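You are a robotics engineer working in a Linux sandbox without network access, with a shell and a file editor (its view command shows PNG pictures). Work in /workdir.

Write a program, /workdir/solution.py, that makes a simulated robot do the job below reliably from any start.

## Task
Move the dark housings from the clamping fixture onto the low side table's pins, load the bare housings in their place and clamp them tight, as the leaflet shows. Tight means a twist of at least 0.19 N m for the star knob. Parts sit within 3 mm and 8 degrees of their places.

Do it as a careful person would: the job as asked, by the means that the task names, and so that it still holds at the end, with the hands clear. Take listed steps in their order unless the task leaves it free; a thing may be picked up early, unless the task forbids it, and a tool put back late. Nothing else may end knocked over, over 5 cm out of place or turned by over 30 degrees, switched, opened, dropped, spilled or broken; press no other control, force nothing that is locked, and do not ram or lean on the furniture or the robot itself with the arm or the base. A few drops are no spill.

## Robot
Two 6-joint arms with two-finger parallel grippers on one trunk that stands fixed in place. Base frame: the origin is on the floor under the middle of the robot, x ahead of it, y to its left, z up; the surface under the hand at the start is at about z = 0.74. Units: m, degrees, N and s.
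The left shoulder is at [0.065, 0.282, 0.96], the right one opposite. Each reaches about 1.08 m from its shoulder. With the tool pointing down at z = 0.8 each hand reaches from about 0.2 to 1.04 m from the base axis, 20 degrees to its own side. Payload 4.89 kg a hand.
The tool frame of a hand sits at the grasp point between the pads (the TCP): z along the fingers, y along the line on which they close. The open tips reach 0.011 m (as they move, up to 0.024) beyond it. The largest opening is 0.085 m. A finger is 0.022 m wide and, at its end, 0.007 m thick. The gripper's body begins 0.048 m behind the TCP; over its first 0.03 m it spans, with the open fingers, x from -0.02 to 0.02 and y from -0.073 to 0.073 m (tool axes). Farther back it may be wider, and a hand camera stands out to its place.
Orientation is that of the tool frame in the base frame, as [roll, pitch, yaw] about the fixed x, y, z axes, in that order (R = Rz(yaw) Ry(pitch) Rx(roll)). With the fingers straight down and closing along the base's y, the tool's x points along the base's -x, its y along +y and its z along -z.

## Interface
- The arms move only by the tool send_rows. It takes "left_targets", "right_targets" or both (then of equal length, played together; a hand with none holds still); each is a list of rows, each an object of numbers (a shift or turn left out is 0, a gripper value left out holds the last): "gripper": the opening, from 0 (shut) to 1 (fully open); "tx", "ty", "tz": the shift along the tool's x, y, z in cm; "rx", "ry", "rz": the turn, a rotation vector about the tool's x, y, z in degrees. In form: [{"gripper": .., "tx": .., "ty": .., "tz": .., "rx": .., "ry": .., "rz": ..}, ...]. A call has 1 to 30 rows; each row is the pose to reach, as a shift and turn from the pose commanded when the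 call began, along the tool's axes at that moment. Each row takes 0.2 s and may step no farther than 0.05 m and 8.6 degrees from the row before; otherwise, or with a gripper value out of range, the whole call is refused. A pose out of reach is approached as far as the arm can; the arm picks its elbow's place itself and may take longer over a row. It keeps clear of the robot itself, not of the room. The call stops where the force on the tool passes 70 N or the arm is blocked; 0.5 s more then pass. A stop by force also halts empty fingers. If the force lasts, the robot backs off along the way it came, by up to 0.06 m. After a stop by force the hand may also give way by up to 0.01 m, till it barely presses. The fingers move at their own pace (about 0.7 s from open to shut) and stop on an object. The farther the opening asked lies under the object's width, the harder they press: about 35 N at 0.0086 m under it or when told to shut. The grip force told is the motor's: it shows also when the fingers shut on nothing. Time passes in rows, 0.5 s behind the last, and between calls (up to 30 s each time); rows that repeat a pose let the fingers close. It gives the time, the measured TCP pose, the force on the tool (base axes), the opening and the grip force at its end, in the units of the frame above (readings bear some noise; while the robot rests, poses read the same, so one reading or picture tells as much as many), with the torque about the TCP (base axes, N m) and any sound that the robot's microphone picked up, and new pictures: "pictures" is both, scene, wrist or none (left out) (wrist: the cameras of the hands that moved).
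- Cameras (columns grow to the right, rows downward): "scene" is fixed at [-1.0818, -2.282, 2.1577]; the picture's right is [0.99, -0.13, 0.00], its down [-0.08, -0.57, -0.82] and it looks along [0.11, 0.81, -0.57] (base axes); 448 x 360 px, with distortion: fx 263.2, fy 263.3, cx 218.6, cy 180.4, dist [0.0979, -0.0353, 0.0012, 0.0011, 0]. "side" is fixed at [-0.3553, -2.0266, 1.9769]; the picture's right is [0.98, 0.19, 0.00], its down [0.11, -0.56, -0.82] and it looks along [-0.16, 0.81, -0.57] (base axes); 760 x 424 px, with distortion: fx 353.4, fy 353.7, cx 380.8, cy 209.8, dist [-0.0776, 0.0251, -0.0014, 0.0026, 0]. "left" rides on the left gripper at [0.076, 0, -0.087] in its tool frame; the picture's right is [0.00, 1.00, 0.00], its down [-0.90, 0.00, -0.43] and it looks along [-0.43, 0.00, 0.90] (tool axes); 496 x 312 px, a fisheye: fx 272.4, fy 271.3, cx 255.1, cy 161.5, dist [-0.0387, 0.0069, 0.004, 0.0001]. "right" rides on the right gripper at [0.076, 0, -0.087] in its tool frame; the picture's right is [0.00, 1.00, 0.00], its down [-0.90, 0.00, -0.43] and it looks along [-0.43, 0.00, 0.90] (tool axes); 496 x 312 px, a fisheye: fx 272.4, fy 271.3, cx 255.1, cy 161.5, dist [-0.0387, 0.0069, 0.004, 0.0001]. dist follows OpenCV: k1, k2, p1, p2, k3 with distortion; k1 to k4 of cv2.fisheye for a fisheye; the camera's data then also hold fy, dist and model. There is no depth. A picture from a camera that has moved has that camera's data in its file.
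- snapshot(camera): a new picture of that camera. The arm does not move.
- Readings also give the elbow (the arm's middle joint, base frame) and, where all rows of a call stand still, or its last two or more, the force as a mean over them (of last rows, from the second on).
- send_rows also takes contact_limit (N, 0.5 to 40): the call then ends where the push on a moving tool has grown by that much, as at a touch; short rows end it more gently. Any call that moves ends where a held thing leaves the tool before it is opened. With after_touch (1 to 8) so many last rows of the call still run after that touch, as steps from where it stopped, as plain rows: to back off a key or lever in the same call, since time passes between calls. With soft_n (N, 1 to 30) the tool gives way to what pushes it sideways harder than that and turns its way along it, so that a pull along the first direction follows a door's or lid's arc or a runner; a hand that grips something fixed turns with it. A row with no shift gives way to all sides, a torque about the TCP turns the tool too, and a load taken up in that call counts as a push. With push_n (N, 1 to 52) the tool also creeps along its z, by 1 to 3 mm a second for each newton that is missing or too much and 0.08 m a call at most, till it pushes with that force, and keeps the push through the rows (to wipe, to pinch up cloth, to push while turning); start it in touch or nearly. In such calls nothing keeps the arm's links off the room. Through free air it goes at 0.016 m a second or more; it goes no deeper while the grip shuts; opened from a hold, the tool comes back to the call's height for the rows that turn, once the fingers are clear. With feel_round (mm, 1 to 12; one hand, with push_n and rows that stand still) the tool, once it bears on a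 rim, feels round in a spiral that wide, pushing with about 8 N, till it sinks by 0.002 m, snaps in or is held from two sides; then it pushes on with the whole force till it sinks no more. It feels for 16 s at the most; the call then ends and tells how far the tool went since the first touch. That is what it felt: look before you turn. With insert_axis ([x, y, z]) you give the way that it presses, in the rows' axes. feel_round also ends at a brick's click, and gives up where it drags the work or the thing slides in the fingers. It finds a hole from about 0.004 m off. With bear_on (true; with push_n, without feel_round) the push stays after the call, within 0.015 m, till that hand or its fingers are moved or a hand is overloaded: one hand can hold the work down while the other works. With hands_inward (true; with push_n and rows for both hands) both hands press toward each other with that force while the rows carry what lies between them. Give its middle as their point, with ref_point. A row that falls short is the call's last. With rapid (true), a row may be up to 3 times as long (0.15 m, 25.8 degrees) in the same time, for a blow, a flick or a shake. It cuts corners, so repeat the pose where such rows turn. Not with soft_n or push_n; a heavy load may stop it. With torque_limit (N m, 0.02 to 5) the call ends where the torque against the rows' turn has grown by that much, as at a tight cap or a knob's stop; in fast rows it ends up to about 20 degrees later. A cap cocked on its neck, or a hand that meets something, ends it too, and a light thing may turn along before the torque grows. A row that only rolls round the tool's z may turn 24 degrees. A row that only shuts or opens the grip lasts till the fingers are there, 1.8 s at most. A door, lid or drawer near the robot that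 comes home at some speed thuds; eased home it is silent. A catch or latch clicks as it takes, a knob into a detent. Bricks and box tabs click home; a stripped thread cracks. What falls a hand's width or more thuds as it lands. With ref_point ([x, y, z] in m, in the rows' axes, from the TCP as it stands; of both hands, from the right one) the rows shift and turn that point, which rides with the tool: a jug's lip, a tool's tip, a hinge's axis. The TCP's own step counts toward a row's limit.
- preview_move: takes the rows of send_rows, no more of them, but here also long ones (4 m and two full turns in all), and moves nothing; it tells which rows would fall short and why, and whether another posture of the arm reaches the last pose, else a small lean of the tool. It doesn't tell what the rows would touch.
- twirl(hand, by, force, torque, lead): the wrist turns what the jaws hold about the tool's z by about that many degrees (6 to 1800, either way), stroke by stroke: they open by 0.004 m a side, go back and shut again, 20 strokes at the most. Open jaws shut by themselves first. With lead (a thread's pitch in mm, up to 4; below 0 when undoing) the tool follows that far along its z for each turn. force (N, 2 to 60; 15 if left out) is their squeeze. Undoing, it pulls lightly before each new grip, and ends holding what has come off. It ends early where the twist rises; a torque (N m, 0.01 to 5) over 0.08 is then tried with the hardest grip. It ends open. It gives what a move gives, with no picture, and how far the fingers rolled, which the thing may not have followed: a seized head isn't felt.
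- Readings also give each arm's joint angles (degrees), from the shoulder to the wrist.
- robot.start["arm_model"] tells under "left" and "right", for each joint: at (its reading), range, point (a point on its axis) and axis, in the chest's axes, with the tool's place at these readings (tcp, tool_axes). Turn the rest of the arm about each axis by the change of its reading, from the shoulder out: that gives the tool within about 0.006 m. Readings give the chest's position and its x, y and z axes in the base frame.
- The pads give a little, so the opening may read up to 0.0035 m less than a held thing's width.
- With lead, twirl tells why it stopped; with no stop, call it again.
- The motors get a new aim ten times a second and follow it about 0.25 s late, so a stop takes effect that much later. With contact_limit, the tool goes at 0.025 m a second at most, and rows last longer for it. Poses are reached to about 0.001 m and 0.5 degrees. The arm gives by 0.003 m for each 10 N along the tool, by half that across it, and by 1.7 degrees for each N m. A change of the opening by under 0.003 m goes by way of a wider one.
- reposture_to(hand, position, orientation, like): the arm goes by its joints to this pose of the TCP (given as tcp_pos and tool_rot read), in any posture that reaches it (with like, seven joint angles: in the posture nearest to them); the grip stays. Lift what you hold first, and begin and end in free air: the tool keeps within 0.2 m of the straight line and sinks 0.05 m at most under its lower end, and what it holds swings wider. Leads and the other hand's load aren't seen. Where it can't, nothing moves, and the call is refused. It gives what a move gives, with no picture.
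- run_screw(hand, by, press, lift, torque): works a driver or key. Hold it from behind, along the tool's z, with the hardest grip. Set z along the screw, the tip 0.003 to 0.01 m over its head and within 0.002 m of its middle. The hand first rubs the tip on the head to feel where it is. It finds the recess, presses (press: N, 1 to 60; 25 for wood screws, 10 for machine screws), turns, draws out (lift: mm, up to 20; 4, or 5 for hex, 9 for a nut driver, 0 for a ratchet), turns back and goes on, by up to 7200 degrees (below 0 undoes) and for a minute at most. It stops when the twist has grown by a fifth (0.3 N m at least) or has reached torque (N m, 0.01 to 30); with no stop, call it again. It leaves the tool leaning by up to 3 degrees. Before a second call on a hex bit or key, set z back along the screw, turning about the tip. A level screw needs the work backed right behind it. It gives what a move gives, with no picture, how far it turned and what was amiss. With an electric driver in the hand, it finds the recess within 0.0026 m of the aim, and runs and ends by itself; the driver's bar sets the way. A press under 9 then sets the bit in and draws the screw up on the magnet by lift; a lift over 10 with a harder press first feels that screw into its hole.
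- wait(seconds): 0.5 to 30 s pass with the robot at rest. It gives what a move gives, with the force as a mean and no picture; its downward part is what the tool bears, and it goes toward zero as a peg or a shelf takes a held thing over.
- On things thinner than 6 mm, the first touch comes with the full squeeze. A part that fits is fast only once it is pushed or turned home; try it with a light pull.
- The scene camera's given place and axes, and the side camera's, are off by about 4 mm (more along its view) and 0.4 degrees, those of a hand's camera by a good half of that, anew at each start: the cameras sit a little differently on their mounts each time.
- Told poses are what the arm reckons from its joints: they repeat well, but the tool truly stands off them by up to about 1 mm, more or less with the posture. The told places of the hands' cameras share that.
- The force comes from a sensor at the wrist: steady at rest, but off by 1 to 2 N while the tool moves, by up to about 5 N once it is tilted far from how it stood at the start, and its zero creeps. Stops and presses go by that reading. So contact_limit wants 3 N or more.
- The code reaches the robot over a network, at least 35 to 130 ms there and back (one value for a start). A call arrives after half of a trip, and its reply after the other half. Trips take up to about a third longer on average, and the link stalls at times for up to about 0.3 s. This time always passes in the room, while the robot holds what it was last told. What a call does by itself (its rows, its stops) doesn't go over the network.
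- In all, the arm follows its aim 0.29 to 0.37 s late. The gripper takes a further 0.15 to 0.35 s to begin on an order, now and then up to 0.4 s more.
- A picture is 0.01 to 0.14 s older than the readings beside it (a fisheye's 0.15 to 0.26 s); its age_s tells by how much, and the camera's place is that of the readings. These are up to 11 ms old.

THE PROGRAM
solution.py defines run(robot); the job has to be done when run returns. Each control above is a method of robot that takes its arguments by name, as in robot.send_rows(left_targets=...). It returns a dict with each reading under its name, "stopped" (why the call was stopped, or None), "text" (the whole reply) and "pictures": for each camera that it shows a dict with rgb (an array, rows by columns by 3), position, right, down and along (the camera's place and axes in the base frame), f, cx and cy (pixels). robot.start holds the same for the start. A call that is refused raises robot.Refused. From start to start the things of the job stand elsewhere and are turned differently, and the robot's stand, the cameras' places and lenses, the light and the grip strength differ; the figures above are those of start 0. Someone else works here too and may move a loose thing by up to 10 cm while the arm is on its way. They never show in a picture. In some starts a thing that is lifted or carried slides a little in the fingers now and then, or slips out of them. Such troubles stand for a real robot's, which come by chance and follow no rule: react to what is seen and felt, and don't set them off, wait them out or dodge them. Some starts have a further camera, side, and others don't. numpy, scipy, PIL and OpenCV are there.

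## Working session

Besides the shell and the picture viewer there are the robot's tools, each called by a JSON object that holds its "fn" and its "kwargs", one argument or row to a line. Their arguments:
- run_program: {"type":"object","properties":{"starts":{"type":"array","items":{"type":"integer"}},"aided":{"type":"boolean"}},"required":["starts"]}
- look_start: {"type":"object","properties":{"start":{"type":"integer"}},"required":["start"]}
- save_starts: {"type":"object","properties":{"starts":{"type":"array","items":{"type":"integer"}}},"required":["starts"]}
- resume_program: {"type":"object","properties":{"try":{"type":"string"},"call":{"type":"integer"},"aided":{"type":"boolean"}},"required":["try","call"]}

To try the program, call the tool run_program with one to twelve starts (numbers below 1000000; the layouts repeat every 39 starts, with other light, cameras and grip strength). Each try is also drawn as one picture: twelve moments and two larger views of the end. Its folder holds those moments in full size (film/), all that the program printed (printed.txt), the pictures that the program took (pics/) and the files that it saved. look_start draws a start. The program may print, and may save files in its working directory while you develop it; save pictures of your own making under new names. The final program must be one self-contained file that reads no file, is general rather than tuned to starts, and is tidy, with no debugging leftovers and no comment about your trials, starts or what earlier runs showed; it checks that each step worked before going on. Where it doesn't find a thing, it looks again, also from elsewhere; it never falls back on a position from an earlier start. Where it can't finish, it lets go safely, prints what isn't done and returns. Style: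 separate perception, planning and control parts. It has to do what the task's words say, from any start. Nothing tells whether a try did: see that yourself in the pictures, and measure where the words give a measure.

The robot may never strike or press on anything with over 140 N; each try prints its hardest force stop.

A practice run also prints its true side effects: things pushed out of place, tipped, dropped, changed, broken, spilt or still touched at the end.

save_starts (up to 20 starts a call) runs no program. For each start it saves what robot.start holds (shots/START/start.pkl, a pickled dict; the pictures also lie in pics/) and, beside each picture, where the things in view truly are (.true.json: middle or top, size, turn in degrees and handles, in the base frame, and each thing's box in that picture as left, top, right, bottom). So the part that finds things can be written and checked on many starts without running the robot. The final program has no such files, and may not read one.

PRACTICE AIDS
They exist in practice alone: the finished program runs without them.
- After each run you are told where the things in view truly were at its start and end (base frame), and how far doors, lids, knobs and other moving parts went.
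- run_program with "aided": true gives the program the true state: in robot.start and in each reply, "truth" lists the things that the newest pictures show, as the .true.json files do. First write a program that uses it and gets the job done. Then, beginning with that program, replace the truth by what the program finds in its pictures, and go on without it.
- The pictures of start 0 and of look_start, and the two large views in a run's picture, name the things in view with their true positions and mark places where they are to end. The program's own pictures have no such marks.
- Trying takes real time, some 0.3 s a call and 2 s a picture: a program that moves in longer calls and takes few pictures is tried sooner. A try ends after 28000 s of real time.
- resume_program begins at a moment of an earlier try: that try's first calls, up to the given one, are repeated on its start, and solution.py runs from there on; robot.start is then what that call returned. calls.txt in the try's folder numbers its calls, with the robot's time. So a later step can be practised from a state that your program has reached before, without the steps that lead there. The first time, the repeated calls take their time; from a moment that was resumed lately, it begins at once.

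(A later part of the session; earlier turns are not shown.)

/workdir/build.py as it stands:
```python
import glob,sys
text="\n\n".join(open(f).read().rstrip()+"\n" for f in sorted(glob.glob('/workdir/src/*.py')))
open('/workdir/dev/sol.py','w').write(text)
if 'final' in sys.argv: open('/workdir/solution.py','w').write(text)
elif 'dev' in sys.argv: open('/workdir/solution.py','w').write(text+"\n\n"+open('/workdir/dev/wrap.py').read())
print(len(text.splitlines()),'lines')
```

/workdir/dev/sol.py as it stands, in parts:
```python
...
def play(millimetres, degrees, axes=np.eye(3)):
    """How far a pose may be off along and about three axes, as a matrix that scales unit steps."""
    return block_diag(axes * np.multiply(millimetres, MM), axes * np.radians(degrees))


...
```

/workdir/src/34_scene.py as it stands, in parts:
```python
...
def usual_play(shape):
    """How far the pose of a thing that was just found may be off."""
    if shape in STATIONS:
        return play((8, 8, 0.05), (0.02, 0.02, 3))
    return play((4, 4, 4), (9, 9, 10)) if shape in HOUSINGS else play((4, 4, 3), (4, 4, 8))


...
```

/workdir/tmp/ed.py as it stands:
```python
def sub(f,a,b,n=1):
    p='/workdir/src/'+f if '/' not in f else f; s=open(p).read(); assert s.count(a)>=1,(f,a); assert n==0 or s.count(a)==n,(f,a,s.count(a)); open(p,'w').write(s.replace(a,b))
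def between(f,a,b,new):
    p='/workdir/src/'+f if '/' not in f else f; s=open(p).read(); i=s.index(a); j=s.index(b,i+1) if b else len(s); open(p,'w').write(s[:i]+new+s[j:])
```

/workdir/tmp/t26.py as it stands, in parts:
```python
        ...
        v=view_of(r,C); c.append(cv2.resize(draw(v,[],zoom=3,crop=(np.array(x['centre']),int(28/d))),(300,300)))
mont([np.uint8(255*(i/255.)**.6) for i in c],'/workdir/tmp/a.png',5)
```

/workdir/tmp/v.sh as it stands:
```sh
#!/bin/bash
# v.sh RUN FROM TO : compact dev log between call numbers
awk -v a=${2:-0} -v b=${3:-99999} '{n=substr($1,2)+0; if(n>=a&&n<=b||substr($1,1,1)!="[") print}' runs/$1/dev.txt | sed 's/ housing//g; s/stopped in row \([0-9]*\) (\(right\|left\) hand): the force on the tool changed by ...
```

```bash
cd /workdir; bash tmp/v.sh 020_start3003 125 140 | cut -c1-170 | head -12; bash tmp/v.sh 020_start3020 136 240 | cut -c1-150; cat tmp/rd.py; python3 tmp/rd.py 020_start3003 32 44; python3 tmp/rd.py 020_start3003 67 79;  python3 tmp/rd.py 020_start3003 100 109; python3 tmp/rd.py 020_start3003 125 137
```

```text
[125 309s] confirm star knob (0.8654 -0.6597 0.7500) yaw 34.6 lean 0.0 fit 0.63 ERR [-0.6 0.3 0. ] dyaw -0.4 lean 0.0/0
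[131 322s] grip yaw29.8 tilt0.1 at[ 0.1 -0.8 25.8] sp22 w 34.3 edge 0.55 ERR [-0.4 1.3 -0.3] dyaw -0.1 lean 0.1/0
[135 333s] RELAY [ 0.8 -0.6 0.74] lean 0
[136 334s] grip yaw29.9 tilt0.6 at[ 1.1 0.6 26.4] sp22 w 34.3 edge 0.68 ERR [ 0.6 0.3 -0.5] dyaw -0.1 lean 0.6/0
[137 336s] stop stopped in row 9 (right hand): the held thing left the tool; the comma [0.7993, -0.6012, 0.7996] F [-0.2, 0.3, 0.1] T [-0.02, -0.02, 0.01]
[137 336s] !! _set_down the right hand didn't get through: stopped in row 9 (right hand): the held thing left the tool; the commanded pose is now the measured one
[137 336s] trouble the right hand didn't get through: stopped in row 9 (right hand): the held thing left the tool; the commanded pose is now the measured one
[137 336s] Traceback (most recent call last):
 File "solution.py", line 1964, in run
 try: _run(_Rec(robot))
 ~~~~^^^^^^^^^^^^^
 File "solution.py", line 1945, in _run
[136 334s] grip yaw-179.6 tilt42.6 at[-14.2 -1.3 25.8] sp22 w 39.6 edge 0.67 ERR [ 0.2 -1.3 0.3] dyaw -17.3 lean 87.2/90
[138 340s] stop r15 [0.428, -0.0093, 0.7729] F [0.4, -0.6, 1.5] T [-0.05, 0.07, 0.07]
[141 345s] confirm star knob (0.4397 0.0002 0.7593) yaw -136.8 lean 88.9 fit 0.25 ERR [ 0.7 -0.8 2.3] dyaw 1.2 lean 88.9/90
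[141 345s] RECOVER
[155 383s] LOOKED [0.45 0.01] missing []
[155 383s] FOUND star knob (0.4384 0.0015 0.7596) yaw 14.5 lean 92.4 ERR [-0.6 0.5 2.6] dyaw -27.5 lean 92.4/90
[155 383s] PICK right star knob (0.4384 0.0015 0.7596) yaw 14.5 lean 92.4 yaw180.0 tilt45.0 at[-14.1 0. 25.1] sp22
[162 400s] confirm star knob (0.4397 0.0002 0.7593) yaw -14.3 lean 90.8 fit 0.28 ERR [ 0.7 -0.8 2.3] dyaw 3.7 lean 90.8/90
[164 404s] confirm star knob (0.4397 0.0002 0.7592) yaw -95.8 lean 89.5 fit 0.28 ERR [ 0.7 -0.8 2.2] dyaw -17.8 lean 89.5/90
[170 418s] grip yaw179.8 tilt43.6 at[-14.6 -0.7 25.1] sp22 w 39.6 edge 0.71 ERR [-0. -1.3 0.5] dyaw 3.1 lean 87.8/90
[174 428s] RELAY [ 0.4466 -0.0075 0.759 ] lean 88
[175 428s] grip yaw-179.6 tilt45.1 at[-15.2 -0.1 26.7] sp22 w 39.6 edge 0.67 ERR [ 0.1 -1. 1.3] dyaw 22.0 lean 89.3/90
[177 435s] stop r15 [0.4292, 0.0126, 0.7736] F [0.1, 0.3, 1.6] T [0.11, 0.13, 0.0]
[180 440s] confirm star knob (0.4404 -0.0003 0.7593) yaw 136.2 lean 88.7 fit 0.27 ERR [ 1.4 -1.3 2.3] dyaw 4.2 lean 88.7/90
[180 440s] RECOVER
[190 463s] LOOKED [ 0.45 -0.01] missing []
[190 463s] FOUND star knob (0.4404 -0.0003 0.7593) yaw 136.2 lean 88.7 ERR [ 1.4 -1.3 2.3] dyaw 4.2 lean 88.7/90
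[190 463s] PICK right star knob (0.4404 -0.0003 0.7593) yaw 136.2 lean 88.7 yaw-0.0 tilt45.0 at[-14.1 0. 25.1] sp22
[194 470s] confirm star knob (0.4385 0.0006 0.7592) yaw -72.3 lean 90.5 fit 0.61 ERR [-0.5 -0.4 2.2] dyaw -24.3 lean 90.5/90
[196 474s] confirm star knob (0.4388 0.0002 0.7593) yaw -63.4 lean 91.1 fit 0.52 ERR [-0.2 -0.8 2.3] dyaw -15.4 lean 91.1/90
[202 488s] grip yaw-0.4 tilt44.1 at[-20. -1.2 26. ] sp22 w 39.6 edge 0.66 ERR [-0.8 -0.8 -3.2] dyaw -14.0 lean 90.1/90
[206 499s] RELAY [0.44 0. 0.74] lean 0
[207 500s] grip yaw1.7 tilt43.7 at[-13.1 -0.4 24.4] sp22 w 39.6 edge 0.56 ERR [-1.5 3.1 1. ] dyaw -1.9 lean 0.7/0
[209 506s] stop r13 [0.4334, 0.0114, 0.7658] F [0.2, 0.1, 1.3] T [0.14, 0.1, 0.0]
[212 511s] confirm star knob (0.4423 -0.0035 0.7500) yaw -59.3 lean 0.0 fit 0.48 ERR [ 0.3 -0.5 0. ] dyaw -1.3 lean 0.0/0
[212 511s] END
import sys; sys.path+=['/workdir/dev']
from dbg import *
L=stream(f'/workdir/runs/{sys.argv[1]}/log.pks'); h=sys.argv[4] if len(sys.argv)>4 else 'right'
for n in range(int(sys.argv[2]),int(sys.argv[3])+1):
    r=L[n-1]; c,k=r['call']; rows=k.get(h+'_targets') or []
    T=r.get('truth'); T=T['things'] if isinstance(T,dict) else (T or [])
    near=min(T,key=lambda x:np.linalg.norm(np.subtract(x['centre'],r[h+'_tcp_pos'])),default=None)
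    print(n,r['t'],c,len(rows),{a:round(b,2) for a,b in rows[-1].items() if abs(b)>.005} if rows else '',r[h+'_tcp_pos'],r[h+'_tool_rot'],'F',r[h+'_wrist_force'],'T',r[h+'_wrist_torque'],'w',r[h+'_gripper_width'],r[h+'_finger_force'],near and (near['centre'],near['yaw'],near['tilt']),{a:b for a,b in r.items() if 'sound' in a or 'heard' in a},(r['stopped'] or '')[:20])
32 79.1 send_rows 1 {} [0.5663, -0.6441, 0.8041] [-180.0, -45.1, 160.3] F [-1.3, -1.2, 0.0] T [0.15, -0.16, -0.16] w 0.0612 0.0 ([0.515, -0.628, 0.75], 131.0, 0) {} 
33 80.2 send_rows 1 {'ty': -0.02, 'tz': 0.01, 'rx': 0.14, 'ry': -0.1, 'rz': -0.14} [0.5663, -0.6441, 0.8041] [-180.0, -45.1, 160.3] F [-1.2, -1.3, 0.2] T [0.14, -0.19, -0.18] w 0.0612 0.1 ([0.515, -0.628, 0.75], 131.0, 0) {} 
34 83.7 send_rows 14 {'tx': -0.01, 'ty': -0.03, 'tz': 5.51, 'rx': 0.14, 'ry': -0.1, 'rz': -0.14} [0.5294, -0.6312, 0.7651] [179.8, -44.8, 160.8] F [-0.5, -1.0, 0.3] T [0.11, -0.12, -0.11] w 0.0612 0.0 ([0.515, -0.628, 0.75], 131.0, 0) {} 
35 85.9 send_rows 1 {} [0.5296, -0.6312, 0.7652] [179.7, -44.9, 160.9] F [-1.1, -0.7, 3.3] T [0.11, -0.1, -0.07] w 0.0401 21.7 ([0.516, -0.626, 0.75], 130.0, 1) {} 
36 88.8 send_rows 11 {'tx': 3.0, 'ty': 0.01, 'tz': -3.0, 'rx': 0.01, 'ry': 0.1, 'rz': 0.29} [0.5292, -0.6311, 0.8073] [179.8, -44.8, 160.8] F [-0.8, -0.6, -0.7] T [0.08, -0.08, -0.1] w 0.0401 22.0 ([0.515, -0.626, 0.792], 130.0, 1) {} 
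37 91.8 send_rows 11 {'tx': 2.99, 'ty': 0.01, 'tz': -3.07, 'rx': -0.02, 'ry': 0.2, 'rz': 0.22} [0.5295, -0.6318, 0.8498] [-180.0, -45.3, 160.2] F [-1.3, -1.1, -0.4] T [0.14, -0.15, -0.15] w 0.0401 21.5 ([0.516, -0.627, 0.835], 130.0, 1) {} 
38 93.6 send_rows 5 {'tx': 6.42, 'tz': -6.35} [0.5294, -0.6312, 0.94] [-180.0, -45.3, 160.2] F [-0.8, -1.0, -0.6] T [0.11, -0.06, -0.13] w 0.0401 21.6 ([0.515, -0.626, 0.925], 130.0, 1) {} 
39 96.9 send_rows 13 {'tx': -3.25, 'ty': 1.41, 'tz': -2.97, 'rx': 12.2, 'ry': -15.46, 'rz': 70.36} [0.5756, -0.6329, 0.9384] [-137.0, 0.4, 96.7] F [-1.1, -1.1, -0.4] T [0.14, -0.13, -0.11] w 0.0401 21.6 ([0.561, -0.635, 0.923], 101.0, 60) {} 
40 100.3 send_rows 13 {'tx': 0.42, 'ty': 3.61, 'tz': -4.64, 'rx': -11.82, 'ry': -14.63, 'rz': 70.45} [0.6331, -0.6217, 0.9471] [-179.7, 45.0, 32.6] F [-1.4, -1.7, 0.0] T [0.21, -0.18, -0.1] w 0.0401 21.4 ([0.62, -0.63, 0.932], -58.0, 90) {} 
41 102.0 send_rows 5 {'tx': 8.03, 'ty': 0.04, 'tz': 8.08, 'rx': -0.2, 'rz': 0.1} [0.6328, -0.6222, 0.8331] [-179.7, 45.0, 32.6] F [-1.3, -1.8, 0.5] T [0.29, -0.19, -0.11] w 0.0401 22.1 ([0.62, -0.63, 0.819], -58.0, 90) {} 
42 103.0 send_rows 1 {} [0.6328, -0.6222, 0.8333] [-179.7, 45.0, 32.6] F [-1.1, -2.0, 0.4] T [0.3, -0.16, -0.15] w 0.0401 21.6 ([0.62, -0.63, 0.819], -58.0, 90) {} 
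43 105.8 send_rows 9 {'tx': 2.43, 'ty': 0.01, 'tz': 2.51, 'rx': -0.15, 'ry': -1.29, 'rz': -0.46} [0.6328, -0.6226, 0.7986] [-179.9, 46.5, 32.9] F [-1.1, -1.7, 0.5] T [0.26, -0.18, -0.1] w 0.0401 22.3 ([0.619, -0.631, 0.784], -60.0, 91) {} 
44 109.3 send_rows 16 {'tx': 2.38, 'ty': -0.04, 'tz': 2.31, 'rx': 0.26, 'ry': 0.21, 'rz': -0.26} [0.6323, -0.6226, 0.7715] [-179.3, 46.2, 33.3] F [-1.2, -1.5, 1.2] T [0.24, -0.17, -0.11] w 0.0401 21.5 ([0.619, -0.631, 0.757], -60.0, 91) {} stopped in row 15 (r
67 169.6 send_rows 1 {} [0.6653, -0.6015, 0.813] [179.7, 44.4, 31.5] F [-0.9, -1.2, 0.9] T [0.19, -0.15, -0.07] w 0.0612 0.1 ([0.619, -0.631, 0.757], -58.0, 90) {} 
68 170.7 send_rows 1 {'tx': -0.03, 'ty': 0.02, 'tz': 0.07, 'rx': -0.07, 'ry': -0.1, 'rz': -0.24} [0.6642, -0.6022, 0.813] [179.7, 44.4, 31.6] F [-0.9, -1.0, 1.0] T [0.21, -0.15, -0.08] w 0.0612 0.0 ([0.619, -0.631, 0.757], -58.0, 90) {} 
69 174.0 send_rows 13 {'tx': 0.06, 'ty': 0.02, 'tz': 5.48, 'ry': -0.1, 'rz': -0.17} [0.6321, -0.622, 0.7732] [179.7, 44.4, 31.6] F [-0.8, -1.7, 0.8] T [0.27, -0.13, -0.14] w 0.0612 0.0 ([0.619, -0.631, 0.757], -58.0, 90) {} 
70 176.0 send_rows 1 {} [0.6328, -0.6223, 0.7734] [179.9, 44.6, 31.9] F [-0.6, -1.5, 0.6] T [0.22, -0.12, -0.09] w 0.0394 22.1 ([0.619, -0.63, 0.757], -59.0, 90) {} 
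71 179.0 send_rows 11 {'tx': -3.03, 'ty': -0.02, 'tz': -2.98, 'rx': 0.01, 'ry': 0.1, 'rz': 0.05} [0.6312, -0.6228, 0.8157] [179.9, 44.6, 31.9] F [-1.2, -1.5, 0.2] T [0.23, -0.19, -0.1] w 0.0394 22.0 ([0.618, -0.631, 0.8], -59.0, 90) {} 
72 181.9 send_rows 11 {'tx': -2.93, 'ty': 0.03, 'tz': -3.11, 'rx': 0.01, 'ry': 0.1, 'rz': 0.05} [0.6329, -0.6228, 0.8583] [179.9, 44.6, 31.9] F [-1.6, -1.5, 0.1] T [0.22, -0.16, -0.08] w 0.0394 22.2 ([0.619, -0.631, 0.842], -59.0, 90) {} 
73 182.8 send_rows 1 {} [0.6329, -0.6228, 0.8581] [179.9, 44.6, 31.9] F [-1.3, -1.6, -0.1] T [0.23, -0.12, -0.09] w 0.0394 22.2 ([0.619, -0.631, 0.842], -59.0, 90) {} 
74 184.9 send_rows 5 {'tx': -6.52, 'ty': 0.01, 'tz': -6.61} [0.6321, -0.6225, 0.9515] [179.9, 44.6, 31.9] F [-1.6, -1.6, 0.2] T [0.25, -0.2, -0.1] w 0.0394 21.4 ([0.619, -0.631, 0.935], -59.0, 90) {} 
75 188.8 send_rows 16 {'tx': 4.18, 'ty': -0.24, 'rx': 3.13, 'ry': 27.6, 'rz': -85.89} [0.6562, -0.6045, 0.922] [-149.7, -14.3, 107.7] F [-0.7, -0.6, -0.4] T [0.09, -0.1, -0.07] w 0.0394 21.9 ([0.644, -0.603, 0.903], 100.0, 41) {} 
76 192.8 send_rows 16 {'tx': -0.68, 'ty': 4.16, 'tz': -2.66, 'rx': -27.39, 'ry': -0.03, 'rz': -85.98} [0.7054, -0.5963, 0.9221] [149.6, -14.3, -163.8] F [-0.7, -0.1, -0.7] T [0.03, -0.11, -0.04] w 0.0394 21.8 ([0.697, -0.587, 0.903], 148.0, 40) {} 
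77 196.7 send_rows 16 {'tx': -4.79, 'ty': -0.99, 'tz': -5.45, 'rx': 3.17, 'ry': -27.86, 'rz': -85.78} [0.7699, -0.615, 0.9519] [-179.5, 44.6, -88.0] F [-0.3, -0.3, -0.1] T [-0.03, -0.05, -0.02] w 0.0394 21.6 ([0.77, -0.599, 0.936], -179.0, 90) {} 
78 199.4 send_rows 5 {'tx': 8.15, 'ty': 0.06, 'tz': 8.24, 'rx': -0.53, 'rz': 0.07} [0.7697, -0.6151, 0.8359] [179.8, 44.7, -87.8] F [0.3, -0.5, 0.5] T [0.0, 0.03, 0.07] w 0.0 16.8 ([0.874, -0.689, 0.75], 53.0, 0) {} stopped in row 5 (ri
79 200.6 wait 0  [0.7697, -0.6151, 0.8359] [179.8, 44.7, -87.8] F [-0.1, -0.4, 0.5] T [-0.02, -0.01, 0.02] w 0.0 16.9 ([0.874, -0.689, 0.75], 53.0, 0) {} 
100 253.1 send_rows 1 {} [0.8743, -0.6881, 0.8208] [-179.9, 0.2, 54.0] F [-0.4, 0.2, 0.8] T [-0.01, -0.05, 0.01] w 0.0571 0.1 ([0.874, -0.689, 0.75], 53.0, 0) {} 
101 254.2 send_rows 1 {'ty': -0.03, 'tz': -0.02, 'rx': -0.1, 'ry': 0.2, 'rz': 0.25} [0.8743, -0.6881, 0.8209] [-179.9, 0.2, 54.0] F [-0.4, 0.2, 0.6] T [-0.01, -0.07, 0.02] w 0.0571 0.0 ([0.874, -0.689, 0.75], 53.0, 0) {} 
102 257.5 send_rows 13 {'tx': 0.02, 'ty': -0.02, 'tz': 5.49, 'rx': -0.1, 'ry': 0.2, 'rz': 0.25} [0.874, -0.6877, 0.7668] [-180.0, -0.5, 53.5] F [0.0, 0.6, 0.4] T [-0.06, 0.03, 0.01] w 0.0571 0.0 ([0.874, -0.689, 0.75], 53.0, 0) {} 
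103 259.7 send_rows 1 {} [0.874, -0.6877, 0.7667] [-180.0, -0.5, 53.5] F [-0.1, 0.4, 0.4] T [-0.03, 0.02, 0.02] w 0.0343 22.4 ([0.873, -0.689, 0.75], 53.0, 1) {} 
104 262.6 send_rows 11 {'tx': 0.03, 'ty': 0.02, 'tz': -4.21, 'ry': -0.5, 'rz': -0.25} [0.8743, -0.6874, 0.8082] [179.9, 0.1, 53.9] F [-0.4, 0.3, -0.4] T [-0.05, -0.06, 0.0] w 0.0343 21.7 ([0.873, -0.688, 0.792], 54.0, 1) {} 
105 265.6 send_rows 11 {'tx': -0.06, 'ty': 0.02, 'tz': -4.28, 'rx': 0.1, 'ry': 0.1, 'rz': 0.15} [0.874, -0.6873, 0.8512] [-180.0, 0.1, 53.9] F [-0.3, 0.5, -0.1] T [-0.04, -0.03, -0.01] w 0.0343 22.1 ([0.873, -0.688, 0.835], 54.0, 1) {} 
106 266.5 send_rows 1 {} [0.874, -0.6873, 0.8509] [-180.0, 0.1, 53.9] F [-0.1, 0.1, -0.1] T [0.03, 0.0, -0.01] w 0.0343 21.9 ([0.873, -0.688, 0.834], 54.0, 1) {} 
107 268.2 send_rows 3 {'tx': -0.01, 'tz': -5.12} [0.8734, -0.6875, 0.902] [-180.0, 0.1, 53.9] F [-0.5, 0.3, 0.2] T [-0.04, -0.08, 0.01] w 0.0343 21.4 ([0.873, -0.689, 0.886], 54.0, 1) {} 
108 272.4 send_rows 16 {'tx': 1.64, 'ty': -4.97, 'tz': -0.2, 'rx': 0.41, 'ry': -0.35, 'rz': -93.03} [0.8438, -0.6454, 0.9046] [-179.7, 0.1, 146.5] F [0.1, 0.1, 0.3] T [0.01, 0.01, 0.01] w 0.0 17.5 ([0.866, -0.66, 0.75], 125.0, 0) {'heard': 'thud'} stopped in row 16 (r
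109 273.5 wait 0  [0.8438, -0.6454, 0.9045] [-179.7, 0.1, 146.5] F [-0.1, -0.1, 0.3] T [0.04, -0.01, 0.02] w 0.0 17.7 ([0.866, -0.66, 0.75], 125.0, 0) {} 
125 309.2 send_rows 1 {} [0.8648, -0.6597, 0.8218] [179.9, -0.3, -115.7] F [-0.1, 0.2, 0.4] T [0.0, -0.02, 0.03] w 0.0568 0.0 ([0.866, -0.66, 0.75], 125.0, 0) {} 
126 310.2 send_rows 1 {'tx': -0.03, 'ty': -0.05, 'tz': 0.08, 'rx': 0.1, 'ry': -0.3, 'rz': -0.33} [0.8656, -0.66, 0.8203] [-179.9, 0.2, -115.3] F [-0.6, -0.1, 0.3] T [0.02, -0.07, 0.02] w 0.0568 0.2 ([0.866, -0.66, 0.75], 125.0, 0) {} 
127 313.6 send_rows 13 {'ty': 0.04, 'tz': 5.43, 'rx': -0.1, 'ry': 0.2, 'rz': 0.07} [0.8652, -0.6595, 0.7663] [-179.9, 0.2, -115.3] F [0.4, -0.1, 0.6] T [0.03, 0.06, 0.04] w 0.0568 0.1 ([0.866, -0.66, 0.75], 125.0, 0) {} 
128 315.1 send_rows 1 {} [0.865, -0.6595, 0.7661] [179.9, 0.1, -115.3] F [-0.4, 0.2, 0.9] T [-0.01, -0.05, -0.01] w 0.0343 22.1 ([0.865, -0.66, 0.75], 125.0, 0) {} 
129 318.1 send_rows 11 {'tx': -0.01, 'ty': -0.04, 'tz': -4.24, 'rx': 0.1, 'ry': 0.1, 'rz': 0.07} [0.8658, -0.6593, 0.8085] [-179.9, -0.3, -115.3] F [-0.5, 0.1, 0.0] T [0.0, -0.07, -0.01] w 0.0343 21.1 ([0.865, -0.66, 0.792], 125.0, 1) {} 
130 321.0 send_rows 11 {'tx': 0.07, 'ty': 0.01, 'tz': -4.25, 'rx': -0.1, 'ry': -0.3, 'rz': 0.07} [0.8652, -0.6593, 0.8506] [179.9, 0.1, -115.3] F [0.0, 0.3, -0.3] T [0.0, 0.02, 0.02] w 0.0343 21.5 ([0.865, -0.66, 0.835], 125.0, 0) {} 
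131 322.0 send_rows 1 {} [0.8652, -0.6593, 0.8505] [179.9, 0.1, -115.3] F [-0.2, 0.4, -0.3] T [-0.02, -0.03, 0.01] w 0.0343 22.0 ([0.865, -0.66, 0.835], 125.0, 0) {} 
132 323.6 send_rows 3 {'tx': -0.01, 'ty': 0.01, 'tz': -5.03} [0.8653, -0.6594, 0.9009] [179.9, 0.1, -115.3] F [-0.3, 0.0, -0.4] T [0.02, -0.04, 0.01] w 0.0343 21.2 ([0.865, -0.66, 0.885], 125.0, 0) {} 
133 327.6 send_rows 16 {'tx': -1.39, 'ty': 3.91, 'tz': -0.11, 'rx': 0.13, 'ry': 0.01, 'rz': 92.44} [0.8363, -0.6302, 0.9026] [179.9, 0.1, 152.0] F [-0.2, -0.1, -0.2] T [0.03, -0.03, 0.01] w 0.0343 21.1 ([0.836, -0.63, 0.886], 32.0, 0) {} 
134 331.5 send_rows 16 {'tx': 4.7, 'ty': 0.99, 'tz': 0.17, 'rx': 0.17, 'ry': -0.1, 'rz': 92.19} [0.7997, -0.5999, 0.9008] [179.9, 0.0, 59.8] F [0.5, 0.1, -0.3] T [0.03, 0.06, -0.01] w 0.0343 21.4 ([0.8, -0.599, 0.885], -60.0, 0) {} 
135 333.1 send_rows 4 {'tx': 0.04, 'ty': -0.06, 'tz': 7.5, 'rx': 0.04, 'ry': -0.07, 'rz': -0.01} [0.7989, -0.5986, 0.826] [179.9, 0.0, 59.8] F [-0.4, -0.1, 0.3] T [0.05, -0.06, 0.03] w 0.0343 22.2 ([0.799, -0.598, 0.81], -60.0, 0) {} 
136 334.0 send_rows 1 {} [0.799, -0.5986, 0.826] [179.9, 0.0, 59.8] F [-0.5, 0.2, 0.0] T [0.0, -0.08, 0.03] w 0.0343 21.0 ([0.799, -0.598, 0.81], -60.0, 0) {} 
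137 336.4 send_rows 9 {'tx': -0.2, 'ty': 0.15, 'tz': 3.46, 'rx': 0.03, 'ry': 0.65, 'rz': -0.09} [0.7993, -0.6012, 0.7996] [-179.9, -0.5, 59.8] F [-0.2, 0.3, 0.1] T [-0.02, -0.02, 0.01] w 0.0 17.8 ([0.8, -0.599, 0.75], -60.0, 0) {} stopped in row 9 (ri
```

```bash
cd /workdir; python3 - <<'E'
import sys; sys.path+=['/workdir/tmp']
from ed import *
sub('34_scene.py','play((4, 4, 3), (4, 4, 8))','play((4, 4, 2), (2, 2, 8))')
E
python3 build.py dev; du -sh runs; df -h /workdir | tail -1
```

```text
1851 lines
3.5G	runs
/dev/vda        252G  5.1G   77G   7% /
```

{"fn": "run_program", "kwargs": {
  "starts": [4043,4044,4045,4046,4047,4048,4049,4050,4051,4052,4053,4054],
  "aided": true
}}

```text
start 4043: the program ran to its end; ended at 928 s after 357 calls; force stops 1, the hardest at 70 N; side effects: none; picture: runs/021_start4043/film.png
truly, at the start (base frame, m): small bare housing middle [0.503, -0.113, 0.782], turned 49.0 degrees; small dark housing middle [0.529, -0.375, 0.782], turned 97.0 degrees; small bare housing middle [0.776, -0.083, 0.782], turned -130.0 degrees; small dark housing middle [0.807, -0.4, 0.79], turned -178.0 degrees; small bare housing middle [0.606, 0.096, 0.782], turned -133.0 degrees; small dark housing middle [0.807, -0.21, 0.782], turned -47.0 degrees; small bare housing middle [0.597, -0.011, 0.782], turned -7.0 degrees; small dark housing middle [0.625, -0.352, 0.808], turned -90.0 degrees; clamp spider middle [0.78, 0.07, 0.75], turned 98.0 degrees; star knob middle [0.859, -0.512, 0.75], turned -122.0 degrees
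truly, at the end (base frame, m): small bare housing middle [0.725, -0.248, 0.808], turned 90.0 degrees; small dark housing middle [0.647, -0.642, 0.851], turned -90.0 degrees; small bare housing middle [0.625, -0.248, 0.808], turned 91.0 degrees; small dark housing middle [0.647, -0.525, 0.851], turned -90.0 degrees; small bare housing middle [0.625, -0.352, 0.808], turned -90.0 degrees; small dark housing middle [0.743, -0.524, 0.851], turned -90.0 degrees; small bare housing middle [0.725, -0.352, 0.808], turned -90.0 degrees; small dark housing middle [0.743, -0.643, 0.851], turned -90.0 degrees; clamp spider middle [0.675, -0.3, 0.86], turned -180.0 degrees; star knob middle [0.675, -0.3, 0.88], turned 40.0 degrees
Trouble: the bare housing isn't where it was expected.
Trouble: the right hand didn't get through: stopped in row 11 (right hand): the held thing left the tool; the commanded pose is now the measured one.
Trouble: the spider isn't where it was expected.
Done: all parts are seated, and the star knob has borne a twist of 0.38 N m.
cpu 56s

start 4044: the program ran to its end; ended at 848 s after 316 calls; force stops 0; side effects: none; picture: runs/021_start4044/film.png
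truly, at the start (base frame, m): small bare housing middle [0.762, 0.002, 0.782], turned 96.0 degrees; small dark housing middle [0.812, -0.134, 0.789], turned -177.0 degrees; small bare housing middle [0.882, 0.017, 0.782], turned -166.0 degrees; small dark housing middle [0.847, -0.369, 0.782], turned 161.0 degrees; small bare housing middle [0.531, -0.068, 0.782], turned -83.0 degrees; small dark housing middle [0.56, -0.345, 0.788], turned -176.0 degrees; small bare housing middle [0.537, 0.07, 0.782], turned 179.0 degrees; small dark housing middle [0.805, -0.237, 0.782], turned 68.0 degrees; clamp spider middle [0.755, 0.285, 0.75], turned -152.0 degrees; star knob middle [0.842, -0.464, 0.75], turned -46.0 degrees
truly, at the end (base frame, m): small bare housing middle [0.625, -0.252, 0.808], turned -91.0 degrees; small dark housing middle [0.647, -0.543, 0.851], turned -90.0 degrees; small bare housing middle [0.625, -0.148, 0.808], turned 90.0 degrees; small dark housing middle [0.743, -0.425, 0.851], turned -90.0 degrees; small bare housing middle [0.725, -0.252, 0.808], turned -90.0 degrees; small dark housing middle [0.647, -0.425, 0.851], turned -90.0 degrees; small bare housing middle [0.725, -0.148, 0.808], turned 90.0 degrees; small dark housing middle [0.743, -0.543, 0.851], turned -90.0 degrees; clamp spider middle [0.675, -0.2, 0.86], turned -180.0 degrees; star knob middle [0.675, -0.2, 0.88], turned -40.0 degrees
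Done: all parts are seated, and the star knob has borne a twist of 0.38 N m.
cpu 45s

start 4045: the program ran to its end; ended at 931 s after 352 calls; force stops 0; side effects: none; picture: runs/021_start4045/film.png
truly, at the start (base frame, m): small bare housing middle [0.783, -0.132, 0.782], turned 79.0 degrees; small dark housing middle [0.495, -0.333, 0.782], turned 77.0 degrees; small bare housing middle [0.872, 0.099, 0.782], turned 125.0 degrees; small dark housing middle [0.803, -0.277, 0.782], turned 98.0 degrees; small bare housing middle [0.541, 0.029, 0.782], turned 175.0 degrees; small dark housing middle [0.484, -0.126, 0.782], turned 52.0 degrees; small bare housing middle [0.642, 0.111, 0.782], turned 93.0 degrees; small dark housing middle [0.624, -0.163, 0.796], turned 65.0 degrees; clamp spider middle [0.66, 0.294, 0.75], turned -97.0 degrees; star knob middle [0.815, -0.61, 0.75], turned 122.0 degrees
truly, at the end (base frame, m): small bare housing middle [0.675, -0.198, 0.808], turned 90.0 degrees; small dark housing middle [0.597, -0.475, 0.851], turned -90.0 degrees; small bare housing middle [0.575, -0.198, 0.808], turned 90.0 degrees; small dark housing middle [0.693, -0.475, 0.851], turned -90.0 degrees; small bare housing middle [0.575, -0.302, 0.808], turned -90.0 degrees; small dark housing middle [0.693, -0.593, 0.851], turned -90.0 degrees; small bare housing middle [0.675, -0.302, 0.808], turned -90.0 degrees; small dark housing middle [0.597, -0.593, 0.851], turned -90.0 degrees; clamp spider middle [0.625, -0.25, 0.86], turned -180.0 degrees; star knob middle [0.625, -0.25, 0.88], turned -141.0 degrees
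Done: all parts are seated, and the star knob has borne a twist of 0.38 N m.
cpu 51s

start 4046: the program ran to its end; ended at 914 s after 350 calls; force stops 0; side effects: none; picture: runs/021_start4046/film.png
truly, at the start (base frame, m): small bare housing middle [0.826, -0.044, 0.782], turned -1.0 degrees; small dark housing middle [0.834, -0.184, 0.782], turned 42.0 degrees; small bare housing middle [0.851, 0.083, 0.782], turned -110.0 degrees; small dark housing middle [0.8, -0.31, 0.791], turned -163.0 degrees; small bare housing middle [0.651, 0.03, 0.782], turned 60.0 degrees; small dark housing middle [0.534, -0.053, 0.782], turned 50.0 degrees; small bare housing middle [0.589, 0.208, 0.782], turned 66.0 degrees; small dark housing middle [0.689, -0.087, 0.796], turned 7.0 degrees; clamp spider middle [0.842, 0.242, 0.75], turned 128.0 degrees; star knob middle [0.652, -0.647, 0.75], turned 172.0 degrees
truly, at the end (base frame, m): small bare housing middle [0.725, -0.148, 0.808], turned 90.0 degrees; small dark housing middle [0.743, -0.425, 0.851], turned -90.0 degrees; small bare housing middle [0.625, -0.148, 0.808], turned 90.0 degrees; small dark housing middle [0.647, -0.543, 0.851], turned -90.0 degrees; small bare housing middle [0.625, -0.252, 0.808], turned -90.0 degrees; small dark housing middle [0.743, -0.543, 0.851], turned -90.0 degrees; small bare housing middle [0.725, -0.252, 0.808], turned -90.0 degrees; small dark housing middle [0.647, -0.425, 0.851], turned -90.0 degrees; clamp spider middle [0.675, -0.2, 0.86], turned -180.0 degrees; star knob middle [0.675, -0.2, 0.88], turned -140.0 degrees
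Trouble: the right hand didn't get through: stopped in row 11 (right hand): the held thing left the tool; the commanded pose is now the measured one.
Done: all parts are seated, and the star knob has borne a twist of 0.38 N m.
cpu 47s

start 4047: the program ran to its end; ended at 977 s after 350 calls; force stops 0; side effects: none; picture: runs/021_start4047/film.png
truly, at the start (base frame, m): small bare housing middle [0.603, -0.002, 0.782], turned 85.0 degrees; small dark housing middle [0.764, -0.181, 0.782], turned 101.0 degrees; small bare housing middle [0.731, 0.058, 0.782], turned -160.0 degrees; small dark housing middle [0.792, -0.31, 0.782], turned 131.0 degrees; small bare housing middle [0.487, -0.104, 0.782], turned 83.0 degrees; small dark housing middle [0.575, -0.148, 0.808], turned 90.0 degrees; small bare housing middle [0.743, -0.057, 0.782], turned 1.0 degrees; small dark housing middle [0.477, -0.297, 0.766], turned 117.0 degrees; clamp spider middle [0.618, 0.229, 0.75], turned 92.0 degrees; star knob middle [0.494, -0.374, 0.75], turned 72.0 degrees; leaflet middle [0.965, -0.242, 0.873], turned -90.0 degrees
truly, at the end (base frame, m): small bare housing middle [0.675, -0.148, 0.808], turned 90.0 degrees; small dark housing middle [0.693, -0.425, 0.851], turned -90.0 degrees; small bare housing middle [0.675, -0.252, 0.808], turned -90.0 degrees; small dark housing middle [0.597, -0.425, 0.851], turned -90.0 degrees; small bare housing middle [0.575, -0.148, 0.808], turned 90.0 degrees; small dark housing middle [0.693, -0.543, 0.851], turned -90.0 degrees; small bare housing middle [0.575, -0.252, 0.808], turned -90.0 degrees; small dark housing middle [0.597, -0.543, 0.851], turned -90.0 degrees; clamp spider middle [0.625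, -0.2, 0.86], turned 90.0 degrees; star knob middle [0.625, -0.2, 0.88], turned 50.0 degrees
Trouble: the right hand didn't get through: it fell short.
Done: all parts are seated, and the star knob has borne a twist of 0.38 N m.
cpu 55s

start 4048: the program ran to its end; ended at 998 s after 371 calls; force stops 0; side effects: none; picture: runs/021_start4048/film.png
truly, at the start (base frame, m): small bare housing middle [0.831, -0.03, 0.782], turned -161.0 degrees; small dark housing middle [0.847, -0.15, 0.782], turned -164.0 degrees; small bare housing middle [0.956, 0.09, 0.782], turned 34.0 degrees; small dark housing middle [0.544, -0.399, 0.782], turned 8.0 degrees; small bare housing middle [0.524, -0.198, 0.782], turned -127.0 degrees; small dark housing middle [0.704, 0.096, 0.782], turned -122.0 degrees; small bare housing middle [0.693, -0.037, 0.782], turned 5.0 degrees; small dark housing middle [0.838, -0.307, 0.782], turned 25.0 degrees; clamp spider middle [0.717, 0.239, 0.75], turned 170.0 degrees; star knob middle [0.729, -0.783, 0.75], turned -94.0 degrees
truly, at the end (base frame, m): small bare housing middle [0.725, -0.252, 0.808], turned -90.0 degrees; small dark housing middle [0.743, -0.543, 0.851], turned -90.0 degrees; small bare housing middle [0.625, -0.148, 0.808], turned 90.0 degrees; small dark housing middle [0.647, -0.543, 0.851], turned -90.0 degrees; small bare housing middle [0.725, -0.148, 0.808], turned 90.0 degrees; small dark housing middle [0.647, -0.425, 0.851], turned -90.0 degrees; small bare housing middle [0.625, -0.252, 0.808], turned -90.0 degrees; small dark housing middle [0.743, -0.425, 0.851], turned -90.0 degrees; clamp spider middle [0.675, -0.2, 0.86], turned 90.0 degrees; star knob middle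 [0.675, -0.2, 0.88], turned 120.0 degrees
Trouble: the right hand didn't get through: stopped in row 11 (right hand): the held thing left the tool; the commanded pose is now the measured one.
Done: all parts are seated, and the star knob has borne a twist of 0.38 N m.
cpu 54s

start 4049: the program ran to its end; ended at 832 s after 322 calls; force stops 0; side effects: none; picture: runs/021_start4049/film.png
truly, at the start (base frame, m): small bare housing middle [0.64, 0.068, 0.782], turned 0.0 degrees; small dark housing middle [0.625, -0.098, 0.808], turned 90.0 degrees; small bare housing middle [0.773, 0.109, 0.782], turned -42.0 degrees; small dark housing middle [0.75, -0.11, 0.782], turned 100.0 degrees; small bare housing middle [0.345, -0.077, 0.782], turned -86.0 degrees; small dark housing middle [0.445, -0.108, 0.79], turned -11.0 degrees; small bare housing middle [0.547, 0.19, 0.782], turned 118.0 degrees; small dark housing middle [0.45, -0.221, 0.782], turned 84.0 degrees; clamp spider middle [0.518, 0.338, 0.75], turned -96.0 degrees; star knob middle [0.603, -0.619, 0.75], turned -38.0 degrees; leaflet middle [0.908, -0.213, 0.873], turned -91.0 degrees
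truly, at the end (base frame, m): small bare housing middle [0.625, -0.098, 0.808], turned 90.0 degrees; small dark housing middle [0.547, -0.375, 0.851], turned -90.0 degrees; small bare housing middle [0.625, -0.202, 0.808], turned -90.0 degrees; small dark housing middle [0.643, -0.375, 0.851], turned -90.0 degrees; small bare housing middle [0.525, -0.202, 0.808], turned -90.0 degrees; small dark housing middle [0.547, -0.493, 0.851], turned -90.0 degrees; small bare housing middle [0.525, -0.098, 0.808], turned 90.0 degrees; small dark housing middle [0.643, -0.493, 0.851], turned -90.0 degrees; clamp spider middle [0.575, -0.15, 0.86], turned -90.0 degrees; star knob middle [0.575, -0.15, 0.88], turned -120.0 degrees
Trouble: the bare housing isn't where it was expected.
Done: all parts are seated, and the star knob has borne a twist of 0.38 N m.
cpu 47s

start 4050: the program ran to its end; ended at 811 s after 309 calls; force stops 0; side effects: none; picture: runs/021_start4050/film.png
truly, at the start (base frame, m): small bare housing middle [0.333, -0.157, 0.782], turned 176.0 degrees; small dark housing middle [0.744, -0.2, 0.782], turned 27.0 degrees; small bare housing middle [0.682, 0.066, 0.782], turned -130.0 degrees; small dark housing middle [0.447, -0.372, 0.782], turned 52.0 degrees; small bare housing middle [0.527, -0.045, 0.782], turned 13.0 degrees; small dark housing middle [0.746, -0.397, 0.782], turned -157.0 degrees; small bare housing middle [0.723, -0.053, 0.782], turned -29.0 degrees; small dark housing middle [0.582, -0.162, 0.796], turned 32.0 degrees; clamp spider middle [0.454, 0.212, 0.75], turned 171.0 degrees; star knob middle [0.769, -0.596, 0.75], turned -7.0 degrees; leaflet middle [0.914, -0.3, 0.873], turned -90.0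 degrees
truly, at the end (base frame, m): small bare housing middle [0.525, -0.198, 0.808], turned 90.0 degrees; small dark housing middle [0.643, -0.593, 0.851], turned -90.0 degrees; small bare housing middle [0.625, -0.198, 0.808], turned 90.0 degrees; small dark housing middle [0.547, -0.593, 0.851], turned -90.0 degrees; small bare housing middle [0.625, -0.302, 0.808], turned -89.0 degrees; small dark housing middle [0.643, -0.475, 0.851], turned -90.0 degrees; small bare housing middle [0.525, -0.302, 0.808], turned -90.0 degrees; small dark housing middle [0.547, -0.475, 0.851], turned -90.0 degrees; clamp spider middle [0.575, -0.25, 0.86], turned 90.0 degrees; star knob middle [0.575, -0.25, 0.88], turned 90.0 degrees
Done: all parts are seated, and the star knob has borne a twist of 0.38 N m.
cpu 46s

start 4051: the program ran to its end; ended at 882 s after 320 calls; force stops 0; side effects: none; picture: runs/021_start4051/film.png
truly, at the start (base frame, m): small bare housing middle [0.765, 0.141, 0.782], turned 52.0 degrees; small dark housing middle [0.751, -0.005, 0.782], turned -81.0 degrees; small bare housing middle [0.772, 0.272, 0.782], turned 118.0 degrees; small dark housing middle [0.776, -0.125, 0.782], turned -170.0 degrees; small bare housing middle [0.508, 0.082, 0.782], turned -40.0 degrees; small dark housing middle [0.575, -0.048, 0.808], turned 90.0 degrees; small bare housing middle [0.646, 0.124, 0.782], turned -179.0 degrees; small dark housing middle [0.497, -0.167, 0.788], turned 93.0 degrees; clamp spider middle [0.576, 0.26, 0.75], turned -152.0 degrees; star knob middle [0.814, -0.448, 0.75], turned -90.0 degrees
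truly, at the end (base frame, m): small bare housing middle [0.575, -0.048, 0.808], turned 90.0 degrees; small dark housing middle [0.693, -0.443, 0.851], turned -90.0 degrees; small bare housing middle [0.575, -0.152, 0.808], turned -90.0 degrees; small dark housing middle [0.693, -0.325, 0.851], turned -90.0 degrees; small bare housing middle [0.675, -0.048, 0.808], turned 90.0 degrees; small dark housing middle [0.597, -0.443, 0.851], turned -90.0 degrees; small bare housing middle [0.675, -0.152, 0.808], turned -90.0 degrees; small dark housing middle [0.597, -0.325, 0.851], turned -90.0 degrees; clamp spider middle [0.625, -0.1, 0.86], turned -179.0 degrees; star knob middle [0.625, -0.1, 0.88], turned 130.0 degrees
Done: all parts are seated, and the star knob has borne a twist of 0.38 N m.
cpu 52s

start 4052: the program ran to its end; ended at 840 s after 318 calls; force stops 0; side effects: none; picture: runs/021_start4052/film.png
truly, at the start (base frame, m): small bare housing middle [0.684, -0.091, 0.782], turned -47.0 degrees; small dark housing middle [0.462, -0.427, 0.782], turned -138.0 degrees; small bare housing middle [0.495, 0.062, 0.782], turned -12.0 degrees; small dark housing middle [0.427, -0.288, 0.782], turned 100.0 degrees; small bare housing middle [0.542, -0.067, 0.782], turned 4.0 degrees; small dark housing middle [0.435, -0.171, 0.782], turned 132.0 degrees; small bare housing middle [0.513, 0.198, 0.782], turned -65.0 degrees; small dark housing middle [0.7, -0.309, 0.79], turned 28.0 degrees; clamp spider middle [0.76, 0.226, 0.75], turned -51.0 degrees; star knob middle [0.667, -0.743, 0.75], turned -77.0 degrees; leaflet middle [0.887, -0.242, 0.873], turned -88.0 degrees
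truly, at the end (base frame, m): small bare housing middle [0.625, -0.198, 0.808], turned 90.0 degrees; small dark housing middle [0.547, -0.475, 0.851], turned -90.0 degrees; small bare housing middle [0.525, -0.302, 0.808], turned -90.0 degrees; small dark housing middle [0.643, -0.475, 0.851], turned -90.0 degrees; small bare housing middle [0.525, -0.198, 0.808], turned 90.0 degrees; small dark housing middle [0.643, -0.593, 0.851], turned -90.0 degrees; small bare housing middle [0.625, -0.302, 0.808], turned -90.0 degrees; small dark housing middle [0.547, -0.593, 0.851], turned -90.0 degrees; clamp spider middle [0.575, -0.249, 0.86], turned -90.0 degrees; star knob middle [0.575, -0.25, 0.88], turned -90.0 degrees
Done: all parts are seated, and the star knob has borne a twist of 0.38 N m.
cpu 46s

start 4053: the program ran to its end; ended at 903 s after 322 calls; force stops 0; side effects: none; picture: runs/021_start4053/film.png
truly, at the start (base frame, m): small bare housing middle [0.817, -0.061, 0.782], turned 126.0 degrees; small dark housing middle [0.823, -0.319, 0.782], turned -102.0 degrees; small bare housing middle [0.874, 0.147, 0.782], turned 100.0 degrees; small dark housing middle [0.832, -0.469, 0.782], turned -121.0 degrees; small bare housing middle [0.501, -0.058, 0.782], turned 133.0 degrees; small dark housing middle [0.548, -0.266, 0.782], turned -90.0 degrees; small bare housing middle [0.639, 0.057, 0.782], turned -10.0 degrees; small dark housing middle [0.53, -0.396, 0.782], turned -165.0 degrees; clamp spider middle [0.721, 0.246, 0.75], turned -31.0 degrees; star knob middle [0.619, -0.684, 0.75], turned -74.0 degrees
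truly, at the end (base frame, m): small bare housing middle [0.625, -0.252, 0.808], turned -90.0 degrees; small dark housing middle [0.743, -0.425, 0.851], turned -90.0 degrees; small bare housing middle [0.625, -0.148, 0.808], turned 90.0 degrees; small dark housing middle [0.647, -0.543, 0.851], turned -90.0 degrees; small bare housing middle [0.725, -0.148, 0.808], turned 90.0 degrees; small dark housing middle [0.647, -0.425, 0.851], turned -90.0 degrees; small bare housing middle [0.725, -0.252, 0.808], turned -90.0 degrees; small dark housing middle [0.743, -0.543, 0.851], turned -90.0 degrees; clamp spider middle [0.675, -0.2, 0.86], turned 0.0 degrees; star knob middle [0.675, -0.2, 0.88], turned 60.0 degrees
Done: all parts are seated, and the star knob has borne a twist of 0.38 N m.
cpu 47s

start 4054: the program ran to its end; ended at 1184 s after 439 calls; force stops 0; side effects: none; picture: runs/021_start4054/film.png
truly, at the start (base frame, m): small bare housing middle [0.834, -0.114, 0.782], turned -8.0 degrees; small dark housing middle [0.529, -0.408, 0.782], turned -136.0 degrees; small bare housing middle [0.785, 0.012, 0.782], turned 60.0 degrees; small dark housing middle [0.817, -0.398, 0.789], turned 156.0 degrees; small bare housing middle [0.529, -0.046, 0.782], turned 34.0 degrees; small dark housing middle [0.844, -0.237, 0.782], turned 40.0 degrees; small bare housing middle [0.551, -0.249, 0.782], turned -93.0 degrees; small dark housing middle [0.669, -0.198, 0.796], turned -55.0 degrees; clamp spider middle [0.522, 0.171, 0.75], turned -158.0 degrees; star knob middle [0.874, -0.577, 0.75], turned -106.0 degrees
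truly, at the end (base frame, m): small bare housing middle [0.725, -0.248, 0.808], turned 90.0 degrees; small dark housing middle [0.743, -0.525, 0.851], turned -89.0 degrees; small bare housing middle [0.725, -0.352, 0.808], turned -90.0 degrees; small dark housing middle [0.647, -0.643, 0.851], turned -90.0 degrees; small bare housing middle [0.625, -0.352, 0.808], turned -90.0 degrees; small dark housing middle [0.743, -0.643, 0.851], turned -90.0 degrees; small bare housing middle [0.625, -0.248, 0.808], turned 90.0 degrees; small dark housing middle [0.647, -0.525, 0.851], turned -90.0 degrees; clamp spider middle [0.675, -0.3, 0.86], turned -90.0 degrees; star knob middle [0.675, -0.3, 0.88], turned -10.0 degrees
Trouble: the right hand didn't get through: stopped in row 7 (right hand): the held thing left the tool; the commanded pose is now the measured one.
Trouble: the right hand didn't get through: stopped in row 11 (right hand): the held thing left the tool; the commanded pose is now the measured one.
Trouble: the star knob isn't where it was expected.
Trouble: there is no room to grip the star knob.
Done: all parts are seated, and the star knob has borne a twist of 0.38 N m.
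cpu 61s
```

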